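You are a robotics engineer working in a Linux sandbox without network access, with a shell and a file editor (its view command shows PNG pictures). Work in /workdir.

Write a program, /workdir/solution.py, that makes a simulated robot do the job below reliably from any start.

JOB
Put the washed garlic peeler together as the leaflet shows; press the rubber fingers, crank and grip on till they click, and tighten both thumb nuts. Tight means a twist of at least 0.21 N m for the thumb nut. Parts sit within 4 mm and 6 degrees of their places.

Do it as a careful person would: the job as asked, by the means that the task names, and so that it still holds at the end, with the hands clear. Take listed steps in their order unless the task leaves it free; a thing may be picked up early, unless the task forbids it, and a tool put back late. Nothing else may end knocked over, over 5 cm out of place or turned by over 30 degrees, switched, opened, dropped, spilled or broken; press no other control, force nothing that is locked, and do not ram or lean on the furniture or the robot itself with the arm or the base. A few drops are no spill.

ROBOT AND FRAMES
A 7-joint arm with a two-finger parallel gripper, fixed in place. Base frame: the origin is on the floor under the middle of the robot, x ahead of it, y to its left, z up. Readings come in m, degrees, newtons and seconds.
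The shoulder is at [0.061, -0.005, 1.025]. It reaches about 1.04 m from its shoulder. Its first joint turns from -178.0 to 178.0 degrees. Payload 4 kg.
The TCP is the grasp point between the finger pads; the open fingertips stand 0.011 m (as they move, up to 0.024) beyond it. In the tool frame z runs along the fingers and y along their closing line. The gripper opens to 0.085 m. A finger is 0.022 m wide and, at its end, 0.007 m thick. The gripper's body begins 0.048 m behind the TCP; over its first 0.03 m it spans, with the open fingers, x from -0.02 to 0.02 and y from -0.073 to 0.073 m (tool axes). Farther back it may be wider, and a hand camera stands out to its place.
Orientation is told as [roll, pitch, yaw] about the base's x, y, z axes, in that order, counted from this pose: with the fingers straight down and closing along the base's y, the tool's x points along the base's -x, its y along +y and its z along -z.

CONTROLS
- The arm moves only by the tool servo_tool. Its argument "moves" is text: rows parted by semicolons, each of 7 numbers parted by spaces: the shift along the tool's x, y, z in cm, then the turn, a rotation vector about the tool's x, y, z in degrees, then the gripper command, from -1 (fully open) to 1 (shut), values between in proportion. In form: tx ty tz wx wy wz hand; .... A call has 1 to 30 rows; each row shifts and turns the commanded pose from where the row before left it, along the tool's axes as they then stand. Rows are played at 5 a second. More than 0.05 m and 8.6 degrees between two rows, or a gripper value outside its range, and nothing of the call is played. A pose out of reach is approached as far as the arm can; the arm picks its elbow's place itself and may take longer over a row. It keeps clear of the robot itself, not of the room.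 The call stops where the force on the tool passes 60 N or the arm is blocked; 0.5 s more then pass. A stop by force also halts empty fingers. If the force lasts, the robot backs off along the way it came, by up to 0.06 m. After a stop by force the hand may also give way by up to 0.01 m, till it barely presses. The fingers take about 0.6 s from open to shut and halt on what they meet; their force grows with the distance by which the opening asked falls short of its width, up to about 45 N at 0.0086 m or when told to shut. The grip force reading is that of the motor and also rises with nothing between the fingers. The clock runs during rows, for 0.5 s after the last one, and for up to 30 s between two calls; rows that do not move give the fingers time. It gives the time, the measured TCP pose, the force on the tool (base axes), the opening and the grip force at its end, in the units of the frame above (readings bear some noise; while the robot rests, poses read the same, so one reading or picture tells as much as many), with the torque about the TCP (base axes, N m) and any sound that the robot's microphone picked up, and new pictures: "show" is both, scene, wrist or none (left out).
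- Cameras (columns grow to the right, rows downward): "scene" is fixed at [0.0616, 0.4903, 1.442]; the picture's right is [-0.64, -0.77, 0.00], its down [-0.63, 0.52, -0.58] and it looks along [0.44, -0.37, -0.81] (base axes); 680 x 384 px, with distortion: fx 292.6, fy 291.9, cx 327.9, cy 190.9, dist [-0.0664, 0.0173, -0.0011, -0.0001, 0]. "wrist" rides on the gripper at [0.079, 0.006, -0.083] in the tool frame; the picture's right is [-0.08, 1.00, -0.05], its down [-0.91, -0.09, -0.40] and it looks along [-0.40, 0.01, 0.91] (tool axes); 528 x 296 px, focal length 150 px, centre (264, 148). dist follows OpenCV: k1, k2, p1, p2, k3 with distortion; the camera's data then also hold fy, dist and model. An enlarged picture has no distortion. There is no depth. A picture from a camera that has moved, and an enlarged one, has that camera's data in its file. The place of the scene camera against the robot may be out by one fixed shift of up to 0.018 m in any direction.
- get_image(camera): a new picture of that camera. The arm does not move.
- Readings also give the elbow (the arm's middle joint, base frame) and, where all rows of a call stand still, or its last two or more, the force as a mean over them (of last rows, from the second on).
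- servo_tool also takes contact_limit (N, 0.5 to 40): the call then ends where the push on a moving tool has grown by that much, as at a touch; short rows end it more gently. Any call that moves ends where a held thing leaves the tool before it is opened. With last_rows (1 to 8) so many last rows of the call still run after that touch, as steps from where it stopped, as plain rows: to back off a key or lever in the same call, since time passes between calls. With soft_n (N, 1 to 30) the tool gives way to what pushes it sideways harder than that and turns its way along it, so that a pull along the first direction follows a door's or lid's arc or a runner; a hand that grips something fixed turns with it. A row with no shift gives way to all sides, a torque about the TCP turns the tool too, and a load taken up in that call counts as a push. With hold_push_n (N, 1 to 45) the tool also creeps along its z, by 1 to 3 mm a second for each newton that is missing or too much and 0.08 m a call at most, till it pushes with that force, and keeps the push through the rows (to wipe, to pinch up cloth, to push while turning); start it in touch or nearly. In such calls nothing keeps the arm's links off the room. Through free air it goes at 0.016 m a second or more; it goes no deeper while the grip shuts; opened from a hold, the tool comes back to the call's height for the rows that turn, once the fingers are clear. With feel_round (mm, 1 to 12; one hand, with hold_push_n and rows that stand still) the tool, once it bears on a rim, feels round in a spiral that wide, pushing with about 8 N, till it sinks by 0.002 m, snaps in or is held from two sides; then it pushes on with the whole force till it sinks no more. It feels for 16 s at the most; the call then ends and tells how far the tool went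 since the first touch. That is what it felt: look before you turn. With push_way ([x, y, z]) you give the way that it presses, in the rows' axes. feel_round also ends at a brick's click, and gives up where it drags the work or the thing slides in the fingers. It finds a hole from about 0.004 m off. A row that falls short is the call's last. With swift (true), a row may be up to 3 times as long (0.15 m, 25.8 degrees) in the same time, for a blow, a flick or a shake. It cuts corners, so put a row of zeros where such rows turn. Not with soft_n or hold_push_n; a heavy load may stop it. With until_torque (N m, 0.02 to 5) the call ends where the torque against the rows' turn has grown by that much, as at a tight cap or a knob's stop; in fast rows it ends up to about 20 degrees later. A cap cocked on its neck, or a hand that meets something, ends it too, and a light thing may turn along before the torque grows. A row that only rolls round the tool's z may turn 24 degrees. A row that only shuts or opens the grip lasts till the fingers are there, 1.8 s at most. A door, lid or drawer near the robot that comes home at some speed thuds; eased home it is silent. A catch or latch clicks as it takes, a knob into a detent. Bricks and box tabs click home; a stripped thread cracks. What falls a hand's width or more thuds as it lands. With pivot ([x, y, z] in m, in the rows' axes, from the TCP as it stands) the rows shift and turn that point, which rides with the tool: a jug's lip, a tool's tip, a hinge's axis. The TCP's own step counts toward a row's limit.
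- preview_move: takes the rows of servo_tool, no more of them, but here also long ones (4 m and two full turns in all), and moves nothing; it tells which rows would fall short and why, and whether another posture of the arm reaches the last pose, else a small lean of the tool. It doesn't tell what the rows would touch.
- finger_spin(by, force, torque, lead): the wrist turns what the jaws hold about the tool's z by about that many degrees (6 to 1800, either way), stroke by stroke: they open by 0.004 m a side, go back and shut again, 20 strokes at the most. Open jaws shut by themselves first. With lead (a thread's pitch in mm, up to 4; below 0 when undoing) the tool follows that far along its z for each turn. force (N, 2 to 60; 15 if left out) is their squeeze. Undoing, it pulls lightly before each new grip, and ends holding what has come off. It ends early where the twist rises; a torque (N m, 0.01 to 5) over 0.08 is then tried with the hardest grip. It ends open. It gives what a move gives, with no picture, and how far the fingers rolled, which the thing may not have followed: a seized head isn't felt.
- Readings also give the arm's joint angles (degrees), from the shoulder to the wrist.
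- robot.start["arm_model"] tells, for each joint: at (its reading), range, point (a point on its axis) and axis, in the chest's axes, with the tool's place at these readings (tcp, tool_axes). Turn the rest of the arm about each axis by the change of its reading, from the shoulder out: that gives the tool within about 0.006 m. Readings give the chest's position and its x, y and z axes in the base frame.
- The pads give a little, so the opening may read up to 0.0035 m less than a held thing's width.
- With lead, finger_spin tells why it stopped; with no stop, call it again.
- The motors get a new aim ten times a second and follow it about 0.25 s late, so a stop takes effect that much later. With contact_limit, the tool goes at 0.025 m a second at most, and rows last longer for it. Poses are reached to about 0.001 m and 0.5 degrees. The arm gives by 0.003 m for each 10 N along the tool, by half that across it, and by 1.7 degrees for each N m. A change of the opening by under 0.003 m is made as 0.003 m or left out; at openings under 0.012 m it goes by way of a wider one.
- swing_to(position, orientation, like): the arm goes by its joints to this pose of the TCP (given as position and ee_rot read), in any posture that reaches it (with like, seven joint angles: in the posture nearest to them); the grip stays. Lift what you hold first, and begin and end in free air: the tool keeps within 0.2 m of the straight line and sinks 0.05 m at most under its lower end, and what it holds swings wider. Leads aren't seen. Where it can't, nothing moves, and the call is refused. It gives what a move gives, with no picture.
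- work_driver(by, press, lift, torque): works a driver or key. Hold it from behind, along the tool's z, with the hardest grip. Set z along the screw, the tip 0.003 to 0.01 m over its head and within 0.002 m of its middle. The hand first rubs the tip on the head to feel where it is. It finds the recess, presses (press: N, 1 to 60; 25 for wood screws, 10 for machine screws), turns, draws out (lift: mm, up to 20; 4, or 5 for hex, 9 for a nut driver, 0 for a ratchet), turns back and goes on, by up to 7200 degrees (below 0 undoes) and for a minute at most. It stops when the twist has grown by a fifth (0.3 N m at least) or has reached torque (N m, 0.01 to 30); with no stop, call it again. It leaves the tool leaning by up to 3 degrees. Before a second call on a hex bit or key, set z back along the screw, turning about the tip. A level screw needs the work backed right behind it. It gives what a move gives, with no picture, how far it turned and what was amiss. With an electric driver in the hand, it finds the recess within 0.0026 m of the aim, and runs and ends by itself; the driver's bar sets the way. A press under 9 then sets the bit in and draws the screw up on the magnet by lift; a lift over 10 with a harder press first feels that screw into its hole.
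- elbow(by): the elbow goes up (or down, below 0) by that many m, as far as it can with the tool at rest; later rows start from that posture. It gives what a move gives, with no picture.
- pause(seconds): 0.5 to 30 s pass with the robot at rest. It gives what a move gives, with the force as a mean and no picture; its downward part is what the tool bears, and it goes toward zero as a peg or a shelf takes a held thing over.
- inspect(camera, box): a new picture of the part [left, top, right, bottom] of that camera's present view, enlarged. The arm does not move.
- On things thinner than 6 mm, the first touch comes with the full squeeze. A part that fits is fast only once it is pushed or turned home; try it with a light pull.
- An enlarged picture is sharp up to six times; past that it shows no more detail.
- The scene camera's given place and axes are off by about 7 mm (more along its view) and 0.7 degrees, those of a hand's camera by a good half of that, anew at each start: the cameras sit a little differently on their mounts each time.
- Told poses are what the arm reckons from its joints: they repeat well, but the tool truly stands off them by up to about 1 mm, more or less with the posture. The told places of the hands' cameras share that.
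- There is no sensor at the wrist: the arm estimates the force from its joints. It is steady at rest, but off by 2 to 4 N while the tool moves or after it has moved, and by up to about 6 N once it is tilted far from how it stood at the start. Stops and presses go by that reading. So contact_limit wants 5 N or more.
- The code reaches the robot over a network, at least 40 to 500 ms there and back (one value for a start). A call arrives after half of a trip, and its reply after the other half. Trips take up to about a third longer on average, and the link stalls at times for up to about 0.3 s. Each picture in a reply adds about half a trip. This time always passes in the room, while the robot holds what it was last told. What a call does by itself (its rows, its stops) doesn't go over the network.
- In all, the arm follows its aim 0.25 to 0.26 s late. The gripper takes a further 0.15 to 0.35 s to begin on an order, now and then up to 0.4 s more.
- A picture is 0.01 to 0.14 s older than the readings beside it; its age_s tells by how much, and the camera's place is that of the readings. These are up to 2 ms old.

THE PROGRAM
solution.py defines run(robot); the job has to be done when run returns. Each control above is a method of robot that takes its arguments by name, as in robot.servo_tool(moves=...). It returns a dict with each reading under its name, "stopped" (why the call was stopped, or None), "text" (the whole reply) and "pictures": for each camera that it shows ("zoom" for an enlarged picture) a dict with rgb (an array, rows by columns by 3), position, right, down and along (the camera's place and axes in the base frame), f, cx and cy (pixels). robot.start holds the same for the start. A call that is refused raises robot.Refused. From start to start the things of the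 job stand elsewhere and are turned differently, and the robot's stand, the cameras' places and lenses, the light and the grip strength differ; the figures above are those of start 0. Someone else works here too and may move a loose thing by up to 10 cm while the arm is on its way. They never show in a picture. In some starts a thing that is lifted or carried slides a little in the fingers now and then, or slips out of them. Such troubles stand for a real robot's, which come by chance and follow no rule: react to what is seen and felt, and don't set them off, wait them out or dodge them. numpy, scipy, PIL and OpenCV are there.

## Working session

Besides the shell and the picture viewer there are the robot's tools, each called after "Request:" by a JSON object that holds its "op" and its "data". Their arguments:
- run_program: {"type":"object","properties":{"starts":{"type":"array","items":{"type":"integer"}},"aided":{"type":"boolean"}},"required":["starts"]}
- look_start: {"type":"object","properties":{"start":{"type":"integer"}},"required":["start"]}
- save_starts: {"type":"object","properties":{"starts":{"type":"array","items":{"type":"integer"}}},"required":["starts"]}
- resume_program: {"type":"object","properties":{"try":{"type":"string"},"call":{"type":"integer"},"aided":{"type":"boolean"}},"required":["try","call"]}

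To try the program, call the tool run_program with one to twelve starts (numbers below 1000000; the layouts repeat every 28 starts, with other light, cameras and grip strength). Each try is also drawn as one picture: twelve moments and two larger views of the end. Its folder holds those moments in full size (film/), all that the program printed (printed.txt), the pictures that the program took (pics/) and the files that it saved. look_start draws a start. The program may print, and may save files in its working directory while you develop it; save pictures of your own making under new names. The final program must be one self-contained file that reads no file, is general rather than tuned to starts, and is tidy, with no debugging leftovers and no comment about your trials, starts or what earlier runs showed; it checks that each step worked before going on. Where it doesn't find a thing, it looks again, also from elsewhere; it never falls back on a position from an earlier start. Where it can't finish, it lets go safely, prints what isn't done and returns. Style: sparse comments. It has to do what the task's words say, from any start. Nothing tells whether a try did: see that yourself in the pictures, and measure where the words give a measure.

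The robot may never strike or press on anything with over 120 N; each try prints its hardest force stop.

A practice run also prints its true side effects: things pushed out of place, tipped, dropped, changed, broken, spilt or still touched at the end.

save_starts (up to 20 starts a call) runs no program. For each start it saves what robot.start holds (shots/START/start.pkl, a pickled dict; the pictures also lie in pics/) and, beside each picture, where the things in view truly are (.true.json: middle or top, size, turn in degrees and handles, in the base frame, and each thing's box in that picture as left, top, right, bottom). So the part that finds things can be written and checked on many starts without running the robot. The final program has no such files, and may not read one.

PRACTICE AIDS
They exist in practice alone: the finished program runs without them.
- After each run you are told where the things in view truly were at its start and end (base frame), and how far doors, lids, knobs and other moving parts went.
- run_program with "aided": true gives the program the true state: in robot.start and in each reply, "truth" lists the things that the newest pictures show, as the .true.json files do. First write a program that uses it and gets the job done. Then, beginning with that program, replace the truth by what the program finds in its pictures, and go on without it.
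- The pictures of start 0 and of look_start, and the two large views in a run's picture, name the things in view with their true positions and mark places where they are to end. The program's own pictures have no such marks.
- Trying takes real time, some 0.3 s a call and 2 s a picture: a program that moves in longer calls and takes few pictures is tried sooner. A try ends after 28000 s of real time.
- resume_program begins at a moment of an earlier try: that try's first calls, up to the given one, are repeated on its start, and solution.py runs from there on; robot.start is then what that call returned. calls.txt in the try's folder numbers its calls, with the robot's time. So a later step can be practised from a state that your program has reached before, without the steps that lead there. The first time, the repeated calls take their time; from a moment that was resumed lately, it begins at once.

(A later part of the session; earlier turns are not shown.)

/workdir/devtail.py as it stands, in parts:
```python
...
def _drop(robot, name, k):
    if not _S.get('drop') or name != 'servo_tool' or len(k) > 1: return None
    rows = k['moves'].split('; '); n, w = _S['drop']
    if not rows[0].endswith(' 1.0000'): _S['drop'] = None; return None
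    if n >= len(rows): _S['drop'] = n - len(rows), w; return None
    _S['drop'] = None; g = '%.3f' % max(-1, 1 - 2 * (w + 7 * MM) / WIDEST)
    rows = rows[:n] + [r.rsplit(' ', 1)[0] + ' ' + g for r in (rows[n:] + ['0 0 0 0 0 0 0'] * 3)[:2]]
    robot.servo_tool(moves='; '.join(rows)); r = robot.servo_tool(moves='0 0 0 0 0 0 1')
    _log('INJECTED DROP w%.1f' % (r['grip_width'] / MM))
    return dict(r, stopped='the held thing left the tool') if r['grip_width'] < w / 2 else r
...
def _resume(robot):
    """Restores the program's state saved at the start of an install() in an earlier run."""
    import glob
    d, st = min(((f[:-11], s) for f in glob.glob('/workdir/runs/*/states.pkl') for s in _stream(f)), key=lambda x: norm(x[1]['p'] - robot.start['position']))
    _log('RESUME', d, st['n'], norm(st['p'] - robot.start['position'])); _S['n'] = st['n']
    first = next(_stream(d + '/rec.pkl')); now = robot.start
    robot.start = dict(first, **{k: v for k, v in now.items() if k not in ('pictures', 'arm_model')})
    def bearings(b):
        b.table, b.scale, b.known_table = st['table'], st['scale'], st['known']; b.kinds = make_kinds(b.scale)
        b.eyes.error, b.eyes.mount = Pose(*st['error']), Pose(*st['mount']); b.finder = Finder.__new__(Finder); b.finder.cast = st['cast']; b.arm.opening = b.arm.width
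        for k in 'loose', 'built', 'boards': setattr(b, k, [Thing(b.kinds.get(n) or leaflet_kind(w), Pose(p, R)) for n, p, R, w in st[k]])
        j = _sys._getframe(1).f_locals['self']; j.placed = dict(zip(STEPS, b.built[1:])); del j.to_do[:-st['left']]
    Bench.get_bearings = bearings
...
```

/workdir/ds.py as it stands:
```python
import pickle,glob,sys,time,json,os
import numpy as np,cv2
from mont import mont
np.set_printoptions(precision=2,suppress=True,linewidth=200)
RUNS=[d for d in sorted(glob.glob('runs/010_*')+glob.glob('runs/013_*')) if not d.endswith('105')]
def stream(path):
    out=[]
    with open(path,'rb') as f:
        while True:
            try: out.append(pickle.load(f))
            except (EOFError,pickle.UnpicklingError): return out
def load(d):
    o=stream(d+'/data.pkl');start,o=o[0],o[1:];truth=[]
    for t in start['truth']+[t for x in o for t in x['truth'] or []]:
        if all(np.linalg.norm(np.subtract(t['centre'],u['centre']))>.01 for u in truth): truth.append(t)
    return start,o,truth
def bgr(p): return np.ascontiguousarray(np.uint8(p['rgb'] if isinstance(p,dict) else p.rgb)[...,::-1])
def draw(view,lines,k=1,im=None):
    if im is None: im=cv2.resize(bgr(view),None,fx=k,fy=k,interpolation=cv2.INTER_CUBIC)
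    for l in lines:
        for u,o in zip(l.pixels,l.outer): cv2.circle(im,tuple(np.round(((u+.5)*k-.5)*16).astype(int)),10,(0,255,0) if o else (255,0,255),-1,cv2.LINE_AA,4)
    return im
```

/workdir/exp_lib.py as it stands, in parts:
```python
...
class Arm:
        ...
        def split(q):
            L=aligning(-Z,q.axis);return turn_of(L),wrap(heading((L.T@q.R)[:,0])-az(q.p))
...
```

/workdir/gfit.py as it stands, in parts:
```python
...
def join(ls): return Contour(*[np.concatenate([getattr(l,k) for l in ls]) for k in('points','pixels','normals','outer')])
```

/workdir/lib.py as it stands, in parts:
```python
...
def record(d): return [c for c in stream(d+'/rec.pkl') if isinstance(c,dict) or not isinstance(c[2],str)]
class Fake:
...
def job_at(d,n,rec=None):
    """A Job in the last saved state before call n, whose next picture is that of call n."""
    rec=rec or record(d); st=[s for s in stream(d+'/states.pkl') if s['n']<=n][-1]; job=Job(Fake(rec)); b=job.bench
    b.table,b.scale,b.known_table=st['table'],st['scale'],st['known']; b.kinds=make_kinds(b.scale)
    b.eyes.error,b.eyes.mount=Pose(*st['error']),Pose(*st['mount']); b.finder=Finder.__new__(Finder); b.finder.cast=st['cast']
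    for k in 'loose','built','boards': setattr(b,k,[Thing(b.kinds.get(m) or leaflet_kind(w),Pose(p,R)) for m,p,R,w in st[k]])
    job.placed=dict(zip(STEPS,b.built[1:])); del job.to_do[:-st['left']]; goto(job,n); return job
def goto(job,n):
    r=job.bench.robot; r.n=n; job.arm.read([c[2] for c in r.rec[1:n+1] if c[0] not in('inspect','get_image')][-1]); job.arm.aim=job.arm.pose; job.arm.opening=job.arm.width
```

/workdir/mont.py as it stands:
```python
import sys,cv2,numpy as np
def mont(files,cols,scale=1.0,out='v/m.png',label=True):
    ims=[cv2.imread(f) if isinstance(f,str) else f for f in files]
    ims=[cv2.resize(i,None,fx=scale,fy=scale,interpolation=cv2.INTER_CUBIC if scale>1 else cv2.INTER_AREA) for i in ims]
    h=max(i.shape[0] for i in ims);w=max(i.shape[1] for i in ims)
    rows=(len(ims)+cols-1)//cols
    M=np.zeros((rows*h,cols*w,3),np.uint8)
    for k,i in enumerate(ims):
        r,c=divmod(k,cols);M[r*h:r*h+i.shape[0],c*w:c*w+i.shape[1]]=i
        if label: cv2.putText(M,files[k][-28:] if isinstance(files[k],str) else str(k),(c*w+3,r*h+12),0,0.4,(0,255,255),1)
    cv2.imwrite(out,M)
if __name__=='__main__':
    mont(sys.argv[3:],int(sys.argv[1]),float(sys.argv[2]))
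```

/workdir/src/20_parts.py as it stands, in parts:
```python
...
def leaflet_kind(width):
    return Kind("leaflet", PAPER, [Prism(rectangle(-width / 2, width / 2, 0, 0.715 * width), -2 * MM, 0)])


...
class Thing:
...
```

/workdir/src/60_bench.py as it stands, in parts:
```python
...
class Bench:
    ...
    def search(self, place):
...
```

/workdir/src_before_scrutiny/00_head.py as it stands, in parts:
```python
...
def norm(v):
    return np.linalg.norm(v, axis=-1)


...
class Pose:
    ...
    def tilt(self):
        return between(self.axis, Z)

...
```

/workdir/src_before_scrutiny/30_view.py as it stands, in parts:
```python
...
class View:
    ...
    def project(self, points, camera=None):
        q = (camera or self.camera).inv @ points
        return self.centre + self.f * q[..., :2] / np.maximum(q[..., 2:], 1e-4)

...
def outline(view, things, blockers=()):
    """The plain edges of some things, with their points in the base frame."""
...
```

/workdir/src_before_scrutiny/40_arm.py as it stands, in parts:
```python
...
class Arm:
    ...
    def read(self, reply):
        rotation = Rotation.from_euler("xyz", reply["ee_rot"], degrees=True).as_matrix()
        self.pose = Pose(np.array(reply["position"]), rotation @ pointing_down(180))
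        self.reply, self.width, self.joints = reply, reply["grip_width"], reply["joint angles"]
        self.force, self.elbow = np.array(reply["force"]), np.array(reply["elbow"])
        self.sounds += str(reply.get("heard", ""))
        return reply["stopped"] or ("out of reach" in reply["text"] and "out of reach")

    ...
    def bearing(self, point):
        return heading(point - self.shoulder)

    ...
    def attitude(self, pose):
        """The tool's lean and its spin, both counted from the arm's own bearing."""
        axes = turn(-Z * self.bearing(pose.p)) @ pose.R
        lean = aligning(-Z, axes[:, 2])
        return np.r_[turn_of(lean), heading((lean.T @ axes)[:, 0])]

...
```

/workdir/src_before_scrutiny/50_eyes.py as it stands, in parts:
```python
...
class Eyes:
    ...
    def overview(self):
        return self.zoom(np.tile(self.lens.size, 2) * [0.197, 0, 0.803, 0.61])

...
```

Request:
{"op": "run_program", "data": {"starts": [183,184,185,186,187,188], "aided": true}}

```text
start 183: the program ran to its end; ended at 2364 s after 1416 calls; force stops 0; side effects: peeler knob on the floor; picture: runs/028_start183/film.png
truly, at the start (base frame, m): peeler base middle [0.426, 0.31, 0.796], turned -102.0 degrees; skin pan middle [0.355, 0.067, 0.75], turned -136.0 degrees; thrust collar middle [0.344, 0.504, 0.745], turned 0.0 degrees; rotor middle [0.316, 0.651, 0.792], turned -177.0 degrees; peeler drum middle [0.563, 0.072, 0.776], turned -160.0 degrees; peeler lid middle [0.485, 0.555, 0.751], turned 151.0 degrees; brass bush middle [0.241, 0.348, 0.747], turned 131.0 degrees; feed stopper middle [0.457, 0.076, 0.751], turned -102.0 degrees; rubber finger middle [0.6, 0.389, 0.747], turned -40.0 degrees; rubber finger middle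 [0.31, 0.305, 0.747], turned -164.0 degrees; rubber finger middle [0.569, 0.306, 0.747], turned 6.0 degrees; rubber finger middle [0.579, 0.442, 0.747], turned 74.0 degrees; rubber finger middle [0.343, 0.422, 0.747], turned 131.0 degrees; rubber finger middle [0.625, 0.671, 0.747], turned -86.0 degrees; thumb nut middle [0.25, 0.169, 0.746], turned -178.0 degrees; thumb nut middle [0.647, 0.459, 0.746], turned -58.0 degrees
truly, at the end (base frame, m): peeler base middle [0.426, 0.31, 0.796], turned -102.0 degrees; skin pan middle [0.377, 0.093, 0.757], turned -65.0 degrees; thrust collar middle [0.331, 0.513, 0.745], turned 46.0 degrees; rotor middle [0.316, 0.602, 0.792], turned -172.0 degrees; peeler drum middle [0.563, 0.05, 0.776], turned -134.0 degrees; peeler lid middle [0.485, 0.555, 0.751], turned 151.0 degrees; brass bush middle [0.271, 0.379, 0.747], turned -120.0 degrees; feed stopper middle [0.63, 0.153, 0.751], turned 10.0 degrees; rubber finger middle [0.31, 0.305, 0.747], turned -164.0 degrees; rubber finger middle [0.569, 0.306, 0.747], turned 6.0 degrees; rubber finger middle [0.343, 0.422, 0.747], turned 131.0 degrees; crank middle [0.556, 0.077, 0.75], turned 8.0 degrees; leaflet middle [0.786, 0.308, 0.874], turned -87.0 degrees
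Trying again: the arm was stopped on its way: stopped in row 13: the held thing left the tool; the commanded pose is now the measured one
Trying again: the finger isn't where it was seen
Trying again: the arm was stopped on its way: out of reach
Trying again: the crank isn't found
Trying again: the jaws don't get down round the pan

start 184: the program ran to its end; ended at 1761 s after 1192 calls; force stops 0; side effects: none; picture: runs/028_start184/film.png
truly, at the start (base frame, m): peeler base middle [0.473, 0.257, 0.801], turned -60.0 degrees; skin pan middle [0.561, -0.011, 0.757], turned -38.0 degrees; thrust collar middle [0.342, 0.219, 0.752], turned -12.0 degrees; rotor middle [0.71, 0.256, 0.797], turned -9.0 degrees; peeler drum middle [0.233, 0.387, 0.782], turned -47.0 degrees; peeler lid middle [0.464, 0.543, 0.757], turned 24.0 degrees; brass bush middle [0.384, 0.389, 0.754], turned 48.0 degrees; feed stopper middle [0.823, 0.178, 0.757], turned 44.0 degrees; rubber finger middle [0.408, 0.096, 0.753], turned 5.0 degrees; rubber finger middle [0.596, 0.302, 0.753], turned -122.0 degrees; rubber finger middle [0.349, 0.488, 0.753], turned 158.0 degrees; rubber finger middle [0.571, 0.375, 0.753], turned 63.0 degrees; rubber finger middle [0.26, 0.626, 0.753], turned 96.0 degrees; rubber finger middle [0.204, 0.493, 0.753], turned -177.0 degrees; thumb nut middle [0.643, 0.39, 0.753], turned -61.0 degrees; thumb nut middle [0.312, 0.258, 0.753], turned -72.0 degrees
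truly, at the end (base frame, m): 
Trying again: the jaws don't get down round the crank
Trying again: the pan isn't found
Trying again: the bush isn't where it was seen

start 185: the program ran to its end; ended at 941 s after 673 calls; force stops 0; side effects: peeler drum was dropped, not set down; peeler rotor was dropped, not set down; peeler pan was dropped, not set down; peeler lid was dropped, not set down; picture: runs/028_start185/film.png
truly, at the start (base frame, m): peeler base middle [0.442, -0.113, 0.793], turned -110.0 degrees; skin pan middle [0.681, 0.196, 0.748], turned 175.0 degrees; thrust collar middle [0.476, 0.126, 0.744], turned -104.0 degrees; rotor middle [0.361, 0.078, 0.789], turned -179.0 degrees; peeler drum middle [0.541, -0.337, 0.774], turned 51.0 degrees; peeler lid middle [0.355, -0.416, 0.749], turned -124.0 degrees; brass bush middle [0.609, 0.096, 0.746], turned 59.0 degrees; feed stopper middle [0.577, 0.331, 0.749], turned 107.0 degrees; rubber finger middle [0.56, -0.128, 0.745], turned -21.0 degrees; rubber finger middle [0.399, 0.325, 0.745], turned -33.0 degrees; rubber finger middle [0.286, -0.069, 0.745], turned 167.0 degrees; rubber finger middle [0.609, -0.156, 0.745], turned 78.0 degrees; rubber finger middle [0.3, -0.189, 0.745], turned -3.0 degrees; rubber finger middle [0.298, -0.281, 0.745], turned 15.0 degrees; thumb nut middle [0.447, 0.289, 0.745], turned -52.0 degrees; thumb nut middle [0.642, -0.109, 0.745], turned -15.0 degrees
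truly, at the end (base frame, m): 
Trying again: the nut isn't where it was seen

start 186: the program ran to its end; ended at 2695 s after 1477 calls; force stops 0; side effects: peeler crank on the floor; peeler knob on the floor; picture: runs/028_start186/film.png
truly, at the start (base frame, m): peeler base middle [0.613, -0.057, 0.801], turned -175.0 degrees; skin pan middle [0.556, 0.18, 0.754], turned -1.0 degrees; thrust collar middle [0.354, 0.016, 0.749], turned -99.0 degrees; rotor middle [0.323, 0.301, 0.796], turned -94.0 degrees; peeler drum middle [0.569, -0.247, 0.781], turned 84.0 degrees; peeler lid middle [0.351, -0.381, 0.755], turned 88.0 degrees; brass bush middle [0.683, 0.17, 0.752], turned 116.0 degrees; feed stopper middle [0.67, 0.124, 0.755], turned -27.0 degrees; rubber finger middle [0.442, 0.051, 0.751], turned -10.0 degrees; rubber finger middle [0.387, 0.042, 0.751], turned 15.0 degrees; rubber finger middle [0.592, -0.423, 0.751], turned -17.0 degrees; rubber finger middle [0.538, 0.373, 0.751], turned -15.0 degrees; rubber finger middle [0.431, 0.169, 0.751], turned -79.0 degrees; rubber finger middle [0.804, -0.457, 0.751], turned -72.0 degrees; thumb nut middle [0.455, -0.282, 0.75], turned 57.0 degrees; thumb nut middle [0.351, -0.197, 0.75], turned 128.0 degrees
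truly, at the end (base frame, m): peeler base middle [0.613, -0.057, 0.801], turned -175.0 degrees; skin pan middle [0.577, 0.219, 0.754], turned -1.0 degrees; thrust collar middle [0.336, 0.065, 0.749], turned -97.0 degrees; rotor middle [0.395, 0.128, 0.796], turned -131.0 degrees; peeler drum middle [0.592, 0.076, 0.805], turned 94.0 degrees; peeler lid middle [0.367, -0.383, 0.755], turned 0.0 degrees; brass bush middle [0.443, -0.112, 0.752], turned 76.0 degrees; feed stopper middle [0.652, 0.084, 0.755], turned -143.0 degrees; rubber finger middle [0.46, 0.036, 0.751], turned -16.0 degrees; rubber finger middle [0.387, 0.042, 0.751], turned 15.0 degrees; rubber finger middle [0.592, -0.423, 0.751], turned -17.0 degrees; rubber finger middle [0.538, 0.373, 0.751], turned -15.0 degrees; rubber finger middle [0.427, 0.193, 0.751], turned 101.0 degrees; rubber finger middle [0.804, -0.457, 0.751], turned -72.0 degrees; thumb nut middle [0.454, -0.251, 0.75], turned 48.0 degrees; thumb nut middle [0.464, -0.025, 0.75], turned 126.0 degrees
Trying again: the jaws didn't get the grip
Trying again: the rotor isn't found
Trying again: the jaws didn't get the lid
Trying again: the jaws don't get down round the drum
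Trying again: the arm was stopped on its way: out of reach

start 187: the program ran to its end; ended at 725 s after 459 calls; force stops 0; side effects: peeler knob on the floor; picture: runs/028_start187/film.png
truly, at the start (base frame, m): peeler base middle [0.492, -0.035, 0.791], turned -74.0 degrees; skin pan middle [0.482, -0.438, 0.747], turned -7.0 degrees; thrust collar middle [0.559, 0.407, 0.742], turned -93.0 degrees; rotor middle [0.45, -0.272, 0.787], turned 150.0 degrees; peeler drum middle [0.395, 0.218, 0.772], turned -30.0 degrees; peeler lid middle [0.559, 0.164, 0.748], turned 53.0 degrees; brass bush middle [0.701, 0.17, 0.744], turned 134.0 degrees; feed stopper middle [0.549, 0.305, 0.748], turned -27.0 degrees; rubber finger middle [0.754, -0.469, 0.744], turned -178.0 degrees; rubber finger middle [0.312, 0.021, 0.744], turned 130.0 degrees; rubber finger middle [0.569, -0.202, 0.744], turned 118.0 degrees; rubber finger middle [0.621, 0.026, 0.744], turned 6.0 degrees; rubber finger middle [0.618, -0.11, 0.744], turned 44.0 degrees; rubber finger middle [0.654, 0.263, 0.744], turned 36.0 degrees; thumb nut middle [0.647, -0.225, 0.743], turned 160.0 degrees; thumb nut middle [0.66, -0.357, 0.743], turned 151.0 degrees
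truly, at the end (base frame, m): peeler base middle [0.492, -0.035, 0.791], turned -74.0 degrees; skin pan middle [0.482, -0.438, 0.747], turned -7.0 degrees; thrust collar middle [0.552, 0.385, 0.742], turned -175.0 degrees; rotor middle [0.45, -0.272, 0.787], turned 150.0 degrees; peeler drum middle [0.395, 0.218, 0.772], turned -30.0 degrees; peeler lid middle [0.559, 0.164, 0.748], turned 53.0 degrees; brass bush middle [0.673, 0.1, 0.744], turned -49.0 degrees; feed stopper middle [0.539, 0.314, 0.748], turned -18.0 degrees; rubber finger middle [0.754, -0.469, 0.744], turned -178.0 degrees; rubber finger middle [0.312, 0.021, 0.744], turned 130.0 degrees; rubber finger middle [0.553, -0.198, 0.751], turned -144.0 degrees; rubber finger middle [0.621, 0.026, 0.744], turned 6.0 degrees; rubber finger middle [0.618, -0.11, 0.744], turned 44.0 degrees; rubber finger middle [0.654, 0.263, 0.744], turned 36.0 degrees; thumb nut middle [0.583, -0.289, 0.743], turned 170.0 degrees; thumb nut middle [0.66, -0.357, 0.743], turned 151.0 degrees
Trying again: the arm was stopped on its way: out of reach

start 188: the program ran to its end; ended at 1636 s after 1078 calls; force stops 0; side effects: none; picture: runs/028_start188/film.png
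truly, at the start (base frame, m): peeler base middle [0.481, 0.287, 0.794], turned -97.0 degrees; skin pan middle [0.502, 0.522, 0.749], turned 80.0 degrees; thrust collar middle [0.376, 0.674, 0.745], turned 80.0 degrees; rotor middle [0.498, 0.697, 0.79], turned -19.0 degrees; peeler drum middle [0.587, 0.097, 0.775], turned 146.0 degrees; peeler lid middle [0.382, 0.02, 0.75], turned -91.0 degrees; brass bush middle [0.297, 0.399, 0.747], turned 15.0 degrees; feed stopper middle [0.292, 0.5, 0.75], turned 151.0 degrees; rubber finger middle [0.593, 0.372, 0.746], turned -101.0 degrees; rubber finger middle [0.351, 0.222, 0.746], turned 127.0 degrees; rubber finger middle [0.341, 0.449, 0.746], turned 37.0 degrees; rubber finger middle [0.671, 0.598, 0.746], turned 136.0 degrees; rubber finger middle [0.731, -0.105, 0.746], turned -10.0 degrees; rubber finger middle [0.345, 0.368, 0.746], turned 53.0 degrees; thumb nut middle [0.73, 0.043, 0.746], turned 14.0 degrees; thumb nut middle [0.573, 0.585, 0.746], turned -96.0 degrees
truly, at the end (base frame, m): peeler base middle [0.481, 0.287, 0.794], turned -97.0 degrees; skin pan middle [0.502, 0.522, 0.749], turned 80.0 degrees; thrust collar middle [0.591, 0.21, 0.745], turned 113.0 degrees; rotor middle [0.514, 0.53, 0.801], turned -24.0 degrees; peeler drum middle [0.593, 0.089, 0.775], turned 152.0 degrees; peeler lid middle [0.397, 0.031, 0.75], turned -120.0 degrees; brass bush middle [0.352, 0.3, 0.747], turned 168.0 degrees; feed stopper middle [0.381, 0.151, 0.75], turned -6.0 degrees; rubber finger middle [0.593, 0.372, 0.746], turned -101.0 degrees; rubber finger middle [0.351, 0.222, 0.746], turned 127.0 degrees; rubber finger middle [0.335, 0.45, 0.753], turned -67.0 degrees; rubber finger middle [0.671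, 0.598, 0.746], turned 136.0 degrees; rubber finger middle [0.731, -0.105, 0.746], turned -10.0 degrees; rubber finger middle [0.345, 0.368, 0.746], turned 53.0 degrees; thumb nut middle [0.73, 0.043, 0.746], turned 14.0 degrees; thumb nut middle [0.412, 0.451, 0.746], turned -176.0 degrees
Trying again: the rotor isn't found
```

```bash
cd /workdir; for s in 183 184 185 186 187 188; do echo "== $s $(grep -c INJECTED runs/028_start$s/log.txt) ok: $(grep 'DRILL OK' runs/028_start$s/log.txt | awk '{printf "%s(%s) ", $6, $NF}')"; grep -E "DRILL FAILED|Traceback|Error" runs/028_start$s/log.txt | cut -c1-150; done
```

```text
== 183 12 ok: stopper(0) bush(0) collar(collar) rotor(0) pan(6) drum(0) bush(0) stopper(0) 
 225  356.1 p092 DRILL FAILED nut the jaws didn't get the nut
 265  427.3 p107 DRILL FAILED finger the finger isn't where it was seen
 360  587.4 p137 DRILL FAILED grip the arm was stopped on its way: out of reach
1025 1953.8 p461 DRILL FAILED crank the crank isn't found
1130 2105.5 p494 DRILL FAILED lid the pictures of the lid don't agree
1190 2174.0 p516 DRILL FAILED crank the crank isn't found
== 184 14 ok: stopper(0) bush(0) nut(0) finger(0) collar(collar) grip(grip) crank(crank) rotor(rotor) lid(lid) drum(drum) crank(crank) stopper(stopper) 
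 785 1178.8 p319 DRILL FAILED pan the pan isn't found
1050 1647.0 p422 DRILL FAILED bush the jaws didn't get the bush
== 185 14 ok: stopper(0) bush(0) finger(0) collar(0) grip(grip) crank(crank) rotor(0) pan(0) lid(0) drum(drum) crank(crank) bush(bush) stopper(stopper) 
 170  278.9 p061 DRILL FAILED nut the arm was stopped on its way: out of reach
== 186 11 ok: stopper(0) bush(0) nut(0) finger(0) crank(crank) pan(0) lid(0) 
 237  442.6 p079 DRILL FAILED collar the collar isn't where it was seen
 296  558.0 p101 DRILL FAILED grip the grip isn't where it was seen
 752 1376.1 p314 DRILL FAILED rotor the rotor isn't found
1134 2186.9 p474 DRILL FAILED drum the jaws don't get down round the drum
1336 2653.8 p564 DRILL FAILED crank the arm was stopped on its way: out of reach
1353 2674.4 p564 DRILL FAILED bush the arm was stopped on its way: out of reach
1361 2684.2 p564 DRILL FAILED stopper the arm was stopped on its way: out of reach
== 187 6 ok: stopper(0) bush(0) nut(0) finger(0) collar(180) 
 380  673.0 p136 DRILL FAILED grip the arm was stopped on its way: out of reach
 391  684.8 p136 DRILL FAILED crank the arm was stopped on its way: out of reach
 396  690.5 p136 DRILL FAILED rotor the arm was stopped on its way: out of reach
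 401  696.1 p136 DRILL FAILED pan the arm was stopped on its way: out of reach
 406  701.8 p136 DRILL FAILED lid the arm was stopped on its way: out of reach
 411  707.4 p136 DRILL FAILED drum the arm was stopped on its way: out of reach
 416  713.0 p136 DRILL FAILED crank the arm was stopped on its way: out of reach
 421  718.7 p136 DRILL FAILED bush the arm was stopped on its way: out of reach
 426  724.5 p136 DRILL FAILED stopper the arm was stopped on its way: out of reach
== 188 13 ok: stopper(0) bush(0) nut(0) finger(0) collar(0) grip(grip) crank(crank) lid(0) drum(0) crank(crank) bush(0) stopper(0) 
 761 1220.0 p314 DRILL FAILED rotor the rotor isn't found
 770 1235.1 p318 DRILL FAILED pan the pan lies where it can't be taken
```

```bash
cd /workdir && cat > lg.py <<'E'
# lg.py RUN a-b [regex] : compact log
import sys,re,glob
for spec in sys.argv[2].split(','):
    a,b=map(int,spec.split('-'))
    for l in open(glob.glob('runs/'+sys.argv[1])[0]+'/log.txt'):
        w=l.split()
        if not w or not w[0].isdigit() or not a<=int(w[0])<=b: continue
        s=' '.join(w[:1]+w[3:]).replace('[ ','[').replace(' ]',']')
        if re.search(r'> elbow|search missing|candidates$',s) or len(sys.argv)>3 and not re.search(sys.argv[3],s): continue
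        s=re.sub(r'tool err .*\] width','w',s);s=re.sub(r' j \[.*','',s);s=s.replace('the arm was stopped on its way: ','').replace('servo_tool ','')
        print(s[:135])
    print()
E
python - <<'E'
import glob,re,collections
import numpy as np
ok=collections.defaultdict(list)
for f in sorted(glob.glob('/workdir/runs/028_*/log.txt')):
    for l in open(f):
        m=re.search(r'^ *(\d+).*scrutinise (\w+) (\w+)\[.*tilt(\d+) s([\d.]+) +TRUE \[(.*)\] tilt (\d+)',l)
        if not m: continue
        d=np.array(m[6].split(),int);e=abs(int(m[4])-int(m[7]))
        if m[2]=='True' and np.linalg.norm(d)<4 and e<8: ok[m[3]].append('%s:%s'%(m[7],m[5][1:]))
        elif m[2]=='True' or np.linalg.norm(d)<40: print(f[-11:-8],m[1],m[2],m[3],m[4],m[5],d,m[7])
for k,v in ok.items(): print(k,' '.join(v))
E
```

```text
183 1086 True pan 5 0.66 [-1 -2 10] 12
184 227 True collar 0 0.89 [ 0 -1  2] 180
185 395 True bush 51 0.44 [ 0 -1  2] 90
186 357 True finger 86 0.72 [-56 185   9] 0
186 363 False rotor 2 0.37 [ 5  2 10] 6
186 878 True nut 12 0.53 [ 23 -36 -29] 13
stopper 0:.96 180:.95 90:.92 0:.97 180:.94 90:.95 90:.91 90:.90 0:.99 0:.99 0:.99 0:.95 0:.94 90:.91
bush 0:.91 90:.74 0:.93 52:.73 90:.71 0:.77 90:.73 180:.87 90:.81 0:.76
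nut 0:.88 0:.84 180:.86 180:.86 90:.77 0:.95 0:.94 0:.91 0:.93
rotor 0:.80 0:.84 6:.83 0:.81 8:.77
pan 12:.87 8:.84 0:.74 0:.80
drum 0:.82 0:.78 90:.74 90:.75 7:.90
finger 133:.94 90:.92 90:.93 0:.97 90:.92 90:.86 90:.92 90:.95 90:.95
collar 0:.85 0:.83 0:.97 0:.82 0:.91 0:.74
lid 0:.96 13:.75 13:.95 0:.96
```

```bash
cd /workdir && python lg.py 028_start183 165-265,1060-1130 | grep -v candidates
```

```text
166 scrutinise False nut[395 157 740] tilt1 s0.90
172 scrutinise False nut[208 286 748] tilt97 s0.13
192 scrutinise False nut[395 -395 761] tilt61 s0.07
198 scrutinise False nut[365 -440 750] tilt67 s0.04
217 scrutinise True nut[504 591 753] tilt1 s0.62
217 grasp cost 6.4 att [-2. -15. 0. -8.] w28 r0.73
220 examine nut[504 590 753] tilt0 s0.58
223 TROUBLE the jaws didn't get the nut
225 TROUBLE the jaws didn't get the nut
225 DRILL FAILED nut the jaws didn't get the nut
227 grasp cost 6.7 att [-39. -35. 0. -48.] w16 r0.87
230 examine finger[626 670 746] tilt90 s0.91
234 check_hold finger change [-0.8 0.7 0.] [-0.1 -0.7 0.] score 0.68 w 13.6
235 fetch finger w 13.6/15.9
235 INJECTED DROP w0.0
236 > {} z924.3 F [1.8, 1.5, -0.1] w0.0
236 TROUBLE the held thing left the tool
247 scrutinise True finger[446 362 760] tilt90 s0.88
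247 grasp cost 18.0 att [43. 14. 0. -71.] w30 r0.53
250 TROUBLE the finger isn't where it was seen
261 scrutinise True finger[446 362 759] tilt90 s0.87
261 grasp cost 18.6 att [43. 15. 0. -71.] w30 r0.53
264 TROUBLE the finger isn't where it was seen
265 TROUBLE the finger isn't where it was seen
265 DRILL FAILED finger the finger isn't where it was seen

1061 check_hold rotor* change [0. 0. 0.] [0. 0. 0.] score 1.16 w 11.6
1065 set_down rotor[316 603 791] tilt0 s0.00 att [-12. -9. 0. -52.]
1065 DRILL OK rotor TRUE [0 -1 1] tilt 0
1067 grasp cost 1.9 att [3. 15. 0. -13.] w18 r0.31
1069 examine pan[355 67 749] tilt0 s0.82
1073 check_hold pan change [-0.1 -0. 0.4] [0. -0.2 -0.] score 0.79 w 17.2
1074 fetch pan w 17.2/17.9
1074 INJECTED DROP w0.0
1075 > {} z938.2 F [0.9, 1.9, 0.8] w0.0
1075 TROUBLE the held thing left the tool
1086 scrutinise True pan[391 150 753] tilt5 s0.66 TRUE [-1 -2 10] tilt 12
1088 grasp cost 2.1 att [9. 4. 0. -54.] w18 r0.37
1090 examine pan[391 150 755] tilt5 s0.53 TRUE [-1 -2 8] tilt 12
1092 > {'contact_limit': 8} z781.5 F [-1.2, 1.7, 3.5] w32.0 stopped in row 9: touch
1093 > {'contact_limit': 8} z781.5 F [-1.7, 3.0, 4.2] w32.0 stopped in row 4: touch
1093 TROUBLE the jaws don't get down round the pan
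1102 scrutinise True pan[390 148 762] tilt11 s0.87 TRUE [0 0 1] tilt 12
1102 grasp cost 2.0 att [12. 5. 0. -22.] w18 r0.36
1105 examine pan[390 149 762] tilt11 s0.85 TRUE [0 -1 1] tilt 12
1109 check_hold pan change [-0.3 -0.1 0.2] [0.4 -0.1 -0.] score 0.85 w 17.2
1110 fetch pan w 17.2/17.9
1113 check_hold pan* change [0. 0. 0.] [0. 0. 0.] score 1.12 w 17.2
1115 > {'contact_limit': 6} z777.9 F [-0.3, 1.4, 2.4] w17.2 stopped in row 3: touch
1117 set_down pan[376 93 749] tilt0 s0.00 att [-6. 13. 0. 23.]
1117 DRILL OK pan TRUE [1 0 8] tilt 6
1119 grasp cost 40.7 att [24. -30. 0. 38.] w35 r0.73
1122 examine lid[485 556 750] tilt0 s0.93
1122 grasp cost 40.9 att [-28. -12. 0. -67.] w35 r0.66
1126 examine lid[485 555 751] tilt0 s0.94
1126 grasp cost 40.7 att [24. -30. 0. 39.] w35 r0.73
1130 examine lid[485 556 750] tilt0 s0.93
1130 TROUBLE the pictures of the lid don't agree
1130 DRILL FAILED lid the pictures of the lid don't agree
```

```bash
cd /workdir && export OMP_NUM_THREADS=1 && cat >> lib.py <<'E'
def samples(d,only=None):
    """Scrutiny samples: dict with job, views, thing, others, found, truth."""
    rec=record(d);job=job_at(d,10**6 if 0 else next(iter(stream(d+'/states.pkl')))['n'],rec);b=job.bench
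    un=lambda t:Thing(b.kinds.get(t[0]) or leaflet_kind(t[3]),Pose(t[1],t[2]))
    for s in stream(d+'/samples.pkl'):
        if only and s['n'] not in only: continue
        V=[]
        for n in [n for n in range(1,s['n']+1) if rec[n][0]=='inspect'][-3:]: goto(job,n);V.append(b.eyes.overview())
        yield dict(s,job=job,views=V,thing=un(s['thing']),found=un(s['found']),others=list(map(un,s['others'])),d=d)
def strip(s,t=None,h=200):
    t=t or s['found'];out=[]
    for v in s['views']:
        im=draw(v,[outline(v,[t],s['others'])[::2]]);u=v.project(t.middle);r=max(30,int(1.2*norm(v.project(t.points)-u).max())+25);r=min(r,400)
        out.append(cv2.warpAffine(im,np.float32([[h/2/r,0,h/2-u[0]*h/2/r],[0,h/2/r,h/2-u[1]*h/2/r]]),(h,h)))
    im=np.hstack(out);cv2.putText(im,'%s:%d %s'%(s['d'][-3:],s['n'],t.kind.name),(2,16),0,.55,(0,255,255),1);return im
E
cat > sv.py <<'E'
from lib import *
ims=[]
for a in sys.argv[2:]:
    r,ns=a.split(':');ims+=[strip(s) for s in samples(glob.glob('runs/%s_start%s'%(sys.argv[1],r))[0],list(map(int,ns.split(','))))]
mont(ims,2,1,label=False)
E
for s in 184:640-785 184:985-1050 185:125-170 186:205-296 ; do echo $s; python lg.py 028_start${s%:*} ${s#*:} "TROUB|scrut|DRILL|examine|>|fetch" | grep -v "scrutinise False.*s0\.[01]" | tail -14; done
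```

```text
184:640-785
784 TROUBLE the pan isn't found
785 TROUBLE the pan isn't found
785 DRILL FAILED pan the pan isn't found

184:985-1050
990 examine bush[383 406 753] tilt0 s0.93
995 fetch bush w 24.5/24.9
996 > {} z929.5 F [1.4, 0.4, 0.3] w0.0
996 TROUBLE the held thing left the tool
1007 scrutinise True bush[591 -54 765] tilt99 s0.51
1019 scrutinise True bush[592 -49 765] tilt88 s0.48
1029 scrutinise False bush[591 110 749] tilt151 s0.48
1029 TROUBLE the bush isn't where it was seen
1040 scrutinise True bush[447 315 779] tilt124 s0.75
1045 examine bush[447 313 779] tilt124 s0.56
1048 TROUBLE the jaws didn't get the bush
1050 TROUBLE the jaws didn't get the bush
1050 DRILL FAILED bush the jaws didn't get the bush

185:125-170
125 fetch bush w 24.8/25.1
132 DRILL OK bush TRUE [2 0 1] tilt 0
137 examine nut[642 -108 744] tilt0 s0.93
142 fetch nut w 26.6/26.8
143 > {} z918.4 F [1.7, 1.1, -1.1] w0.0
143 TROUBLE the held thing left the tool
154 scrutinise True nut[542 -78 743] tilt180 s0.86 TRUE [0 0 2] tilt 180
157 TROUBLE the nut isn't where it was seen
165 > {} z949.1 F [-2.1, 1.0, 0.3] w41.8 out of reach, approached as far as the arm can: row 26 (row 26: the arm would meet the robot's
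167 > {} z948.8 F [-0.3, 1.7, 0.2] w41.8 out of reach, approached as far as the arm can: row 2 (row 2: the arm can't take that pose fro
169 TROUBLE out of reach
170 TROUBLE out of reach
170 DRILL FAILED nut out of reach

186:205-296
249 examine grip[356 -42 755] tilt90 s0.84
254 fetch grip w 25.6/25.9
255 > {} z923.9 F [0.1, 0.4, -1.0] w0.0 heard: thud
255 TROUBLE the held thing left the tool
266 scrutinise True nut[464 -24 750] tilt1 s0.95 TRUE [0 -1 0] tilt 0
272 scrutinise True grip[391 -381 759] tilt7 s0.52
276 examine grip[392 -383 760] tilt0 s0.48
279 TROUBLE the jaws didn't get the grip
289 scrutinise True grip[391 -383 760] tilt6 s0.53
293 examine grip[389 -387 760] tilt0 s0.48
295 TROUBLE the grip isn't where it was seen
296 TROUBLE the grip isn't where it was seen
296 DRILL FAILED grip the grip isn't where it was seen
```

```bash
cd /workdir && export OMP_NUM_THREADS=1 && for s in 184:440-560 186:345-420 188:430-520 ; do echo $s; python lg.py 028_start${s%:*} ${s#*:} "INJ|scrut|DRILL|cand" | grep -v "scrutinise False.*s0\.[01]" | awk '/INJ/{f=1} f' | head -8; done; python lg.py 028_start186 150-237 "TROUB|scrut|DRILL|examine|>|fetch" | tail -12;  python lg.py 028_start187 355-380 "TROUB|scrut|DRILL|examine|>|fetch" | head -8; grep -h "out of reach, appr" runs/028_*/log.txt | grep -o "(row.*" | cut -d: -f2 | cut -c1-110 | sort | uniq -c
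```

```text
184:440-560
186:345-420
345 INJECTED DROP w0.0
351 candidates finger[386 43 750] tilt90 s0.85, finger[432 169 750] tilt90 s0.79, finger[526 -118 750] tilt90 s0.64
351 candidates rotor[559 186 799] tilt0 s0.22
351 candidates finger[692 -104 764] tilt90 s0.36, finger[533 -118 764] tilt90 s0.36, finger[694 4 764] tilt90 s0.32
357 scrutinise True finger[527 -118 749] tilt86 s0.72 TRUE [-56 185 9] tilt 0
363 scrutinise False rotor[483 109 813] tilt2 s0.37 TRUE [5 2 10] tilt 6
367 candidates rotor[484 112 796] tilt0 s0.38
367 candidates rotor[488 115 799] tilt0 s0.25
188:430-520
191 DRILL OK nut TRUE [0 1 1] tilt 0
197 examine finger[442 51 750] tilt90 s0.90
202 fetch finger w 13.7/15.9
203 > {} z925.3 F [3.1, -0.1, -2.0] w0.0
203 TROUBLE the held thing left the tool
214 scrutinise True finger[491 50 750] tilt90 s0.92 TRUE [0 0 1] tilt 90
218 examine finger[492 49 750] tilt90 s0.91 TRUE [-1 1 1] tilt 90
223 fetch finger w 13.7/15.9
231 DRILL OK finger TRUE [-1 -1 1] tilt 0
237 TROUBLE the collar isn't where it was seen
237 DRILL FAILED collar the collar isn't where it was seen

360 scrutinise False grip[330 -597 754] tilt72 s0.18
369 > {} z945.9 F [-0.3, -0.3, 0.2] w0.0 out of reach, approached as far as the arm can: row 15 (row 15: joint 1 at its end (1 is at th
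371 > {} z945.6 F [-1.2, -0.3, 0.4] w0.0 out of reach, approached as far as the arm can: row 1 (row 1: joint 1 at its end (1 is at the 
373 > {} z946.2 F [1.9, 0.3, -0.7] w0.0 out of reach, approached as far as the arm can: row 1 (row 1: the arm would meet the robot's bo
373 TROUBLE out of reach
374 > {} z946.2 F [1.8, 0.1, -1.0] w0.0 out of reach, approached as far as the arm can: row 1 (row 1: the arm would meet the robot's bo
375 > {} z946.2 F [1.9, 0.0, -0.9] w0.0 out of reach, approached as far as the arm can: row 1 (row 1: joint 1 at its end (1 is at the s
377 > {} z946.2 F [2.0, 0.2, -0.8] w0.0 out of reach, approached as far as the arm can: row 1 (row 1: joint 1 at its end (1 is at the s
     31  joint 1 at its end (1 is at the shoulder); short by 0.0 m and 4.0 degrees)
      1  joint 1 at its end (1 is at the shoulder); short by 0.008 m and 3.0 degrees)
      1  joint 1, 6 at its end (1 is at the shoulder); short by 0.008 m and 3.0 degrees)
      1  the arm can't take that pose from this posture; short by 0.0 m and 3.0 degrees)
      1  the arm can't take that pose from this posture; short by 0.0 m and 4.0 degrees)
      1  the arm can't take that pose from this posture; short by 0.007 m and 3.0 degrees)
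      1  the arm can't take that pose from this posture; short by 0.008 m and 4.0 degrees)
      1  the arm would meet the robot's body; short by 0.0 m and 5.0 degrees)
      3  the arm would meet the robot's body; short by 0.007 m and 2.0 degrees)
      1  the arm would meet the robot's body; short by 0.009 m and 5.0 degrees)
      1  the arm would meet the robot's body; short by 0.012 m and 4.0 degrees)
      1  the arm would meet the robot's body; short by 0.017 m and 2.0 degrees)
      3  the arm would meet the robot's body; short by 0.017 m and 4.0 degrees)
      1  the arm would meet the robot's body; short by 0.019 m and 6.0 degrees)
      1  the arm would meet the robot's body; short by 0.025 m and 6.0 degrees)
      2  the arm would meet the robot's body; short by 0.034 m and 0.0 degrees)
      2  the arm would meet the robot's body; short by 0.034 m and 4.0 degrees)
      2  the arm would meet the robot's body; short by 0.035 m and 0.0 degrees)
      4  the arm would meet the robot's body; short by 0.035 m and 1.0 degrees)
      4  the arm would meet the robot's body; short by 0.035 m and 6.0 degrees)
      2  the arm would meet the robot's body; short by 0.036 m and 4.0 degrees)
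      1  the arm would meet the robot's body; short by 0.039 m and 6.0 degrees)
      2  the arm would meet the robot's body; short by 0.04 m and 1.0 degrees)
      2  the arm would meet the robot's body; short by 0.042 m and 4.0 degrees)
```

```bash
cd /workdir && export OMP_NUM_THREADS=1 && cat > jj.py <<'E'
from lib import *
for a in sys.argv[2:]:
    r,ns=a.split(':');d=glob.glob('runs/%s_start%s'%(sys.argv[1],r))[0];rec=record(d);arm=Arm(Fake(rec));x,y=map(int,ns.split('-'))
    for n in range(x,y+1):
        c=rec[n]
        if c[0] in('inspect','get_image'): continue
        st=arm.read(c[2]);p=arm.pose
        print(r,n,c[0][:5],c[1].get('moves','').count(';')+1,'b%.0f r%.2f z%.2f'%(arm.bearing(p.p),norm((p.p-arm.shoulder)[:2]),p.p[2]-arm.shoulder[2]),arm.attitude(p).round().astype(int)[[0,1,3]],np.round(arm.joints).astype(int),'X'*bool(st))
E
python jj.py 028 187:361-373 185:160-167 183:352-357
```

```text
187 361 servo 9 b-42 r0.33 z0.07 [0 0 0] [-41   2   1  95   0  83   0] 
187 363 servo 6 b-6 r0.33 z0.07 [0 0 0] [-21   3 -16  94   1  83  -1] 
187 365 servo 5 b-16 r0.30 z-0.08 [0 0 0] [-26   7 -10 120   1  54  -1] 
187 367 servo 25 b-151 r0.30 z-0.08 [0 0 0] [-105    8   52  121   -8   54   11] 
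187 369 servo 27 b129 r0.30 z-0.08 [10  0  0] [-176   39  102  122  -44   81   65] X
187 370 elbow 1 b129 r0.30 z-0.08 [9 0 0] [-175   39  102  122  -44   81   65] X
187 371 servo 10 b129 r0.30 z-0.08 [9 0 0] [-175   39  102  122  -44   81   65] X
187 372 elbow 1 b129 r0.30 z-0.08 [9 0 0] [-175   39  102  122  -44   81   65] X
187 373 servo 18 b130 r0.30 z-0.08 [10  0  0] [-175   38  101  122  -44   81   65] X
185 161 servo 6 b-1 r0.33 z0.07 [0 0 0] [11  2 13 95  0 83  1] 
185 163 servo 18 b-90 r0.30 z-0.08 [0 0 0] [-38   8  59 122  -9  54  12] 
185 165 servo 30 b134 r0.30 z-0.08 [2 0 0] [-160   18   86  122  -23   60   32] X
185 166 elbow 1 b134 r0.30 z-0.08 [2 0 0] [-160   18   86  122  -23   60   32] X
185 167 servo 6 b134 r0.30 z-0.08 [12  0  0] [-173   35   98  121  -43   80   64] X
183 352 servo 7 b-153 r0.33 z0.07 [0 0 0] [-76  17 100  96 -17  87  24] 
183 353 elbow 1 b-153 r0.33 z0.07 [0 0 0] [-73   8  91  96  -8  84  12] X
183 355 servo 30 b143 r0.13 z0.07 [ -3  -9 -19] [-78  38 171 119  -8  89  15] X
183 356 elbow 1 b143 r0.13 z0.07 [ -3  -9 -19] [-72  37 172 119  -6  88   9] X
183 357 servo 23 b143 r0.13 z0.07 [ -3  -9 -19] [-72  37 172 119  -6  88   9] X
```

```bash
cd /workdir && export OMP_NUM_THREADS=1 && for s in 184 188; do awk '/fetch (pan|rotor)/{n=0} {L[n++]=$0} /isn.t found/{for(i=0;i<n;i++)print L[i];exit}' runs/028_start$s/log.txt | grep -E "scrut|candidates [a-z]" | head -7 | cut -c1-5,17-150; done; python sv.py 028 183:217,247,1086 184:1007,1040 186:272,363 185:395
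```

```text
 411  candidates pan[220 400 756] tilt0 s0.35
 411  candidates pan[695 219 760] tilt0 s0.32
 411  candidates pan[474 282 769] tilt0 s0.34
 417  scrutinise False pan[472 284 755] tilt27 s0.26 
 429  candidates pan[458 542 756] tilt0 s0.39, pan[257 382 756] tilt0 s0.34, pan[206 413 756] tilt0 s0.29
 429  candidates pan[455 541 761] tilt0 s0.28
 429  candidates pan[469 279 769] tilt0 s0.30
 369  candidates rotor[511 529 790] tilt0 s0.22, rotor[784 401 790] tilt0 s0.22
 369  candidates rotor[511 528 792] tilt0 s0.45
 375  scrutinise False rotor[785 396 796] tilt29 s0.33  TRUE [-271  134    5] tilt 8
 379  candidates rotor[511 536 792] tilt0 s0.42
 391  candidates rotor[382   3 790] tilt0 s0.36, rotor[508 532 790] tilt0 s0.22, rotor[582  95 790] tilt0 s0.20
 391  candidates rotor[386  41 795] tilt0 s0.23
 391  candidates rotor[508 531 792] tilt0 s0.37
```

View /workdir/v/m.png

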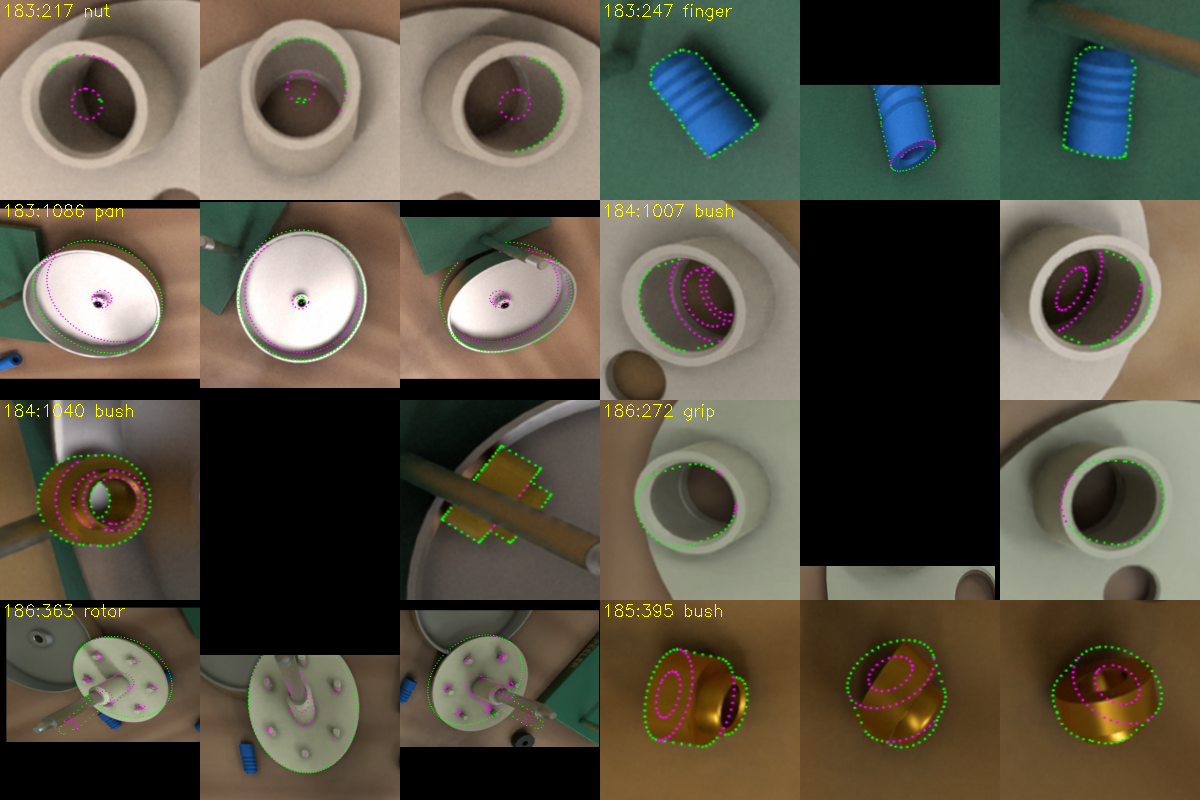

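```bash
cd /workdir && export OMP_NUM_THREADS=1 && grep -h "TROUBLE.*isn't where it was$" runs/0*/log.txt | wc -l; grep -h "TROUBLE.*where it was seen" runs/01[56]*/log.txt runs/02[56]*/log.txt | awk '{print $6}' | sort | uniq -c | tr '\n' ' '; cat > sp2.py <<'E'
from ds import *
ims=[]
for a in sys.argv[4:]:
    r,ns=a.split(':');rec=[c for c in stream(glob.glob('runs/%s_start%s'%(sys.argv[1],r))[0]+'/rec.pkl') if isinstance(c,dict) or not isinstance(c[2],str)]
    for n in map(int,ns.split(',')):
        n=max(m for m,c in enumerate(rec[:n+1]) if m and c[2]['pictures'])
        im=np.ascontiguousarray(cv2.imdecode(list(rec[n][2]['pictures'].values())[0]['rgb'],1)[...,::-1]);cv2.putText(im,r+':%d'%n,(4,30),0,1,(0,255,255),2);ims.append(im)
mont(ims,int(sys.argv[2]),float(sys.argv[3]),label=False)
E
python sp2.py 028 3 0.75 183:250,1122,1126 185:157 184:225,1045
```

```text
0
      7 bush       3 collar       8 finger       1 grip       2 nut 
```

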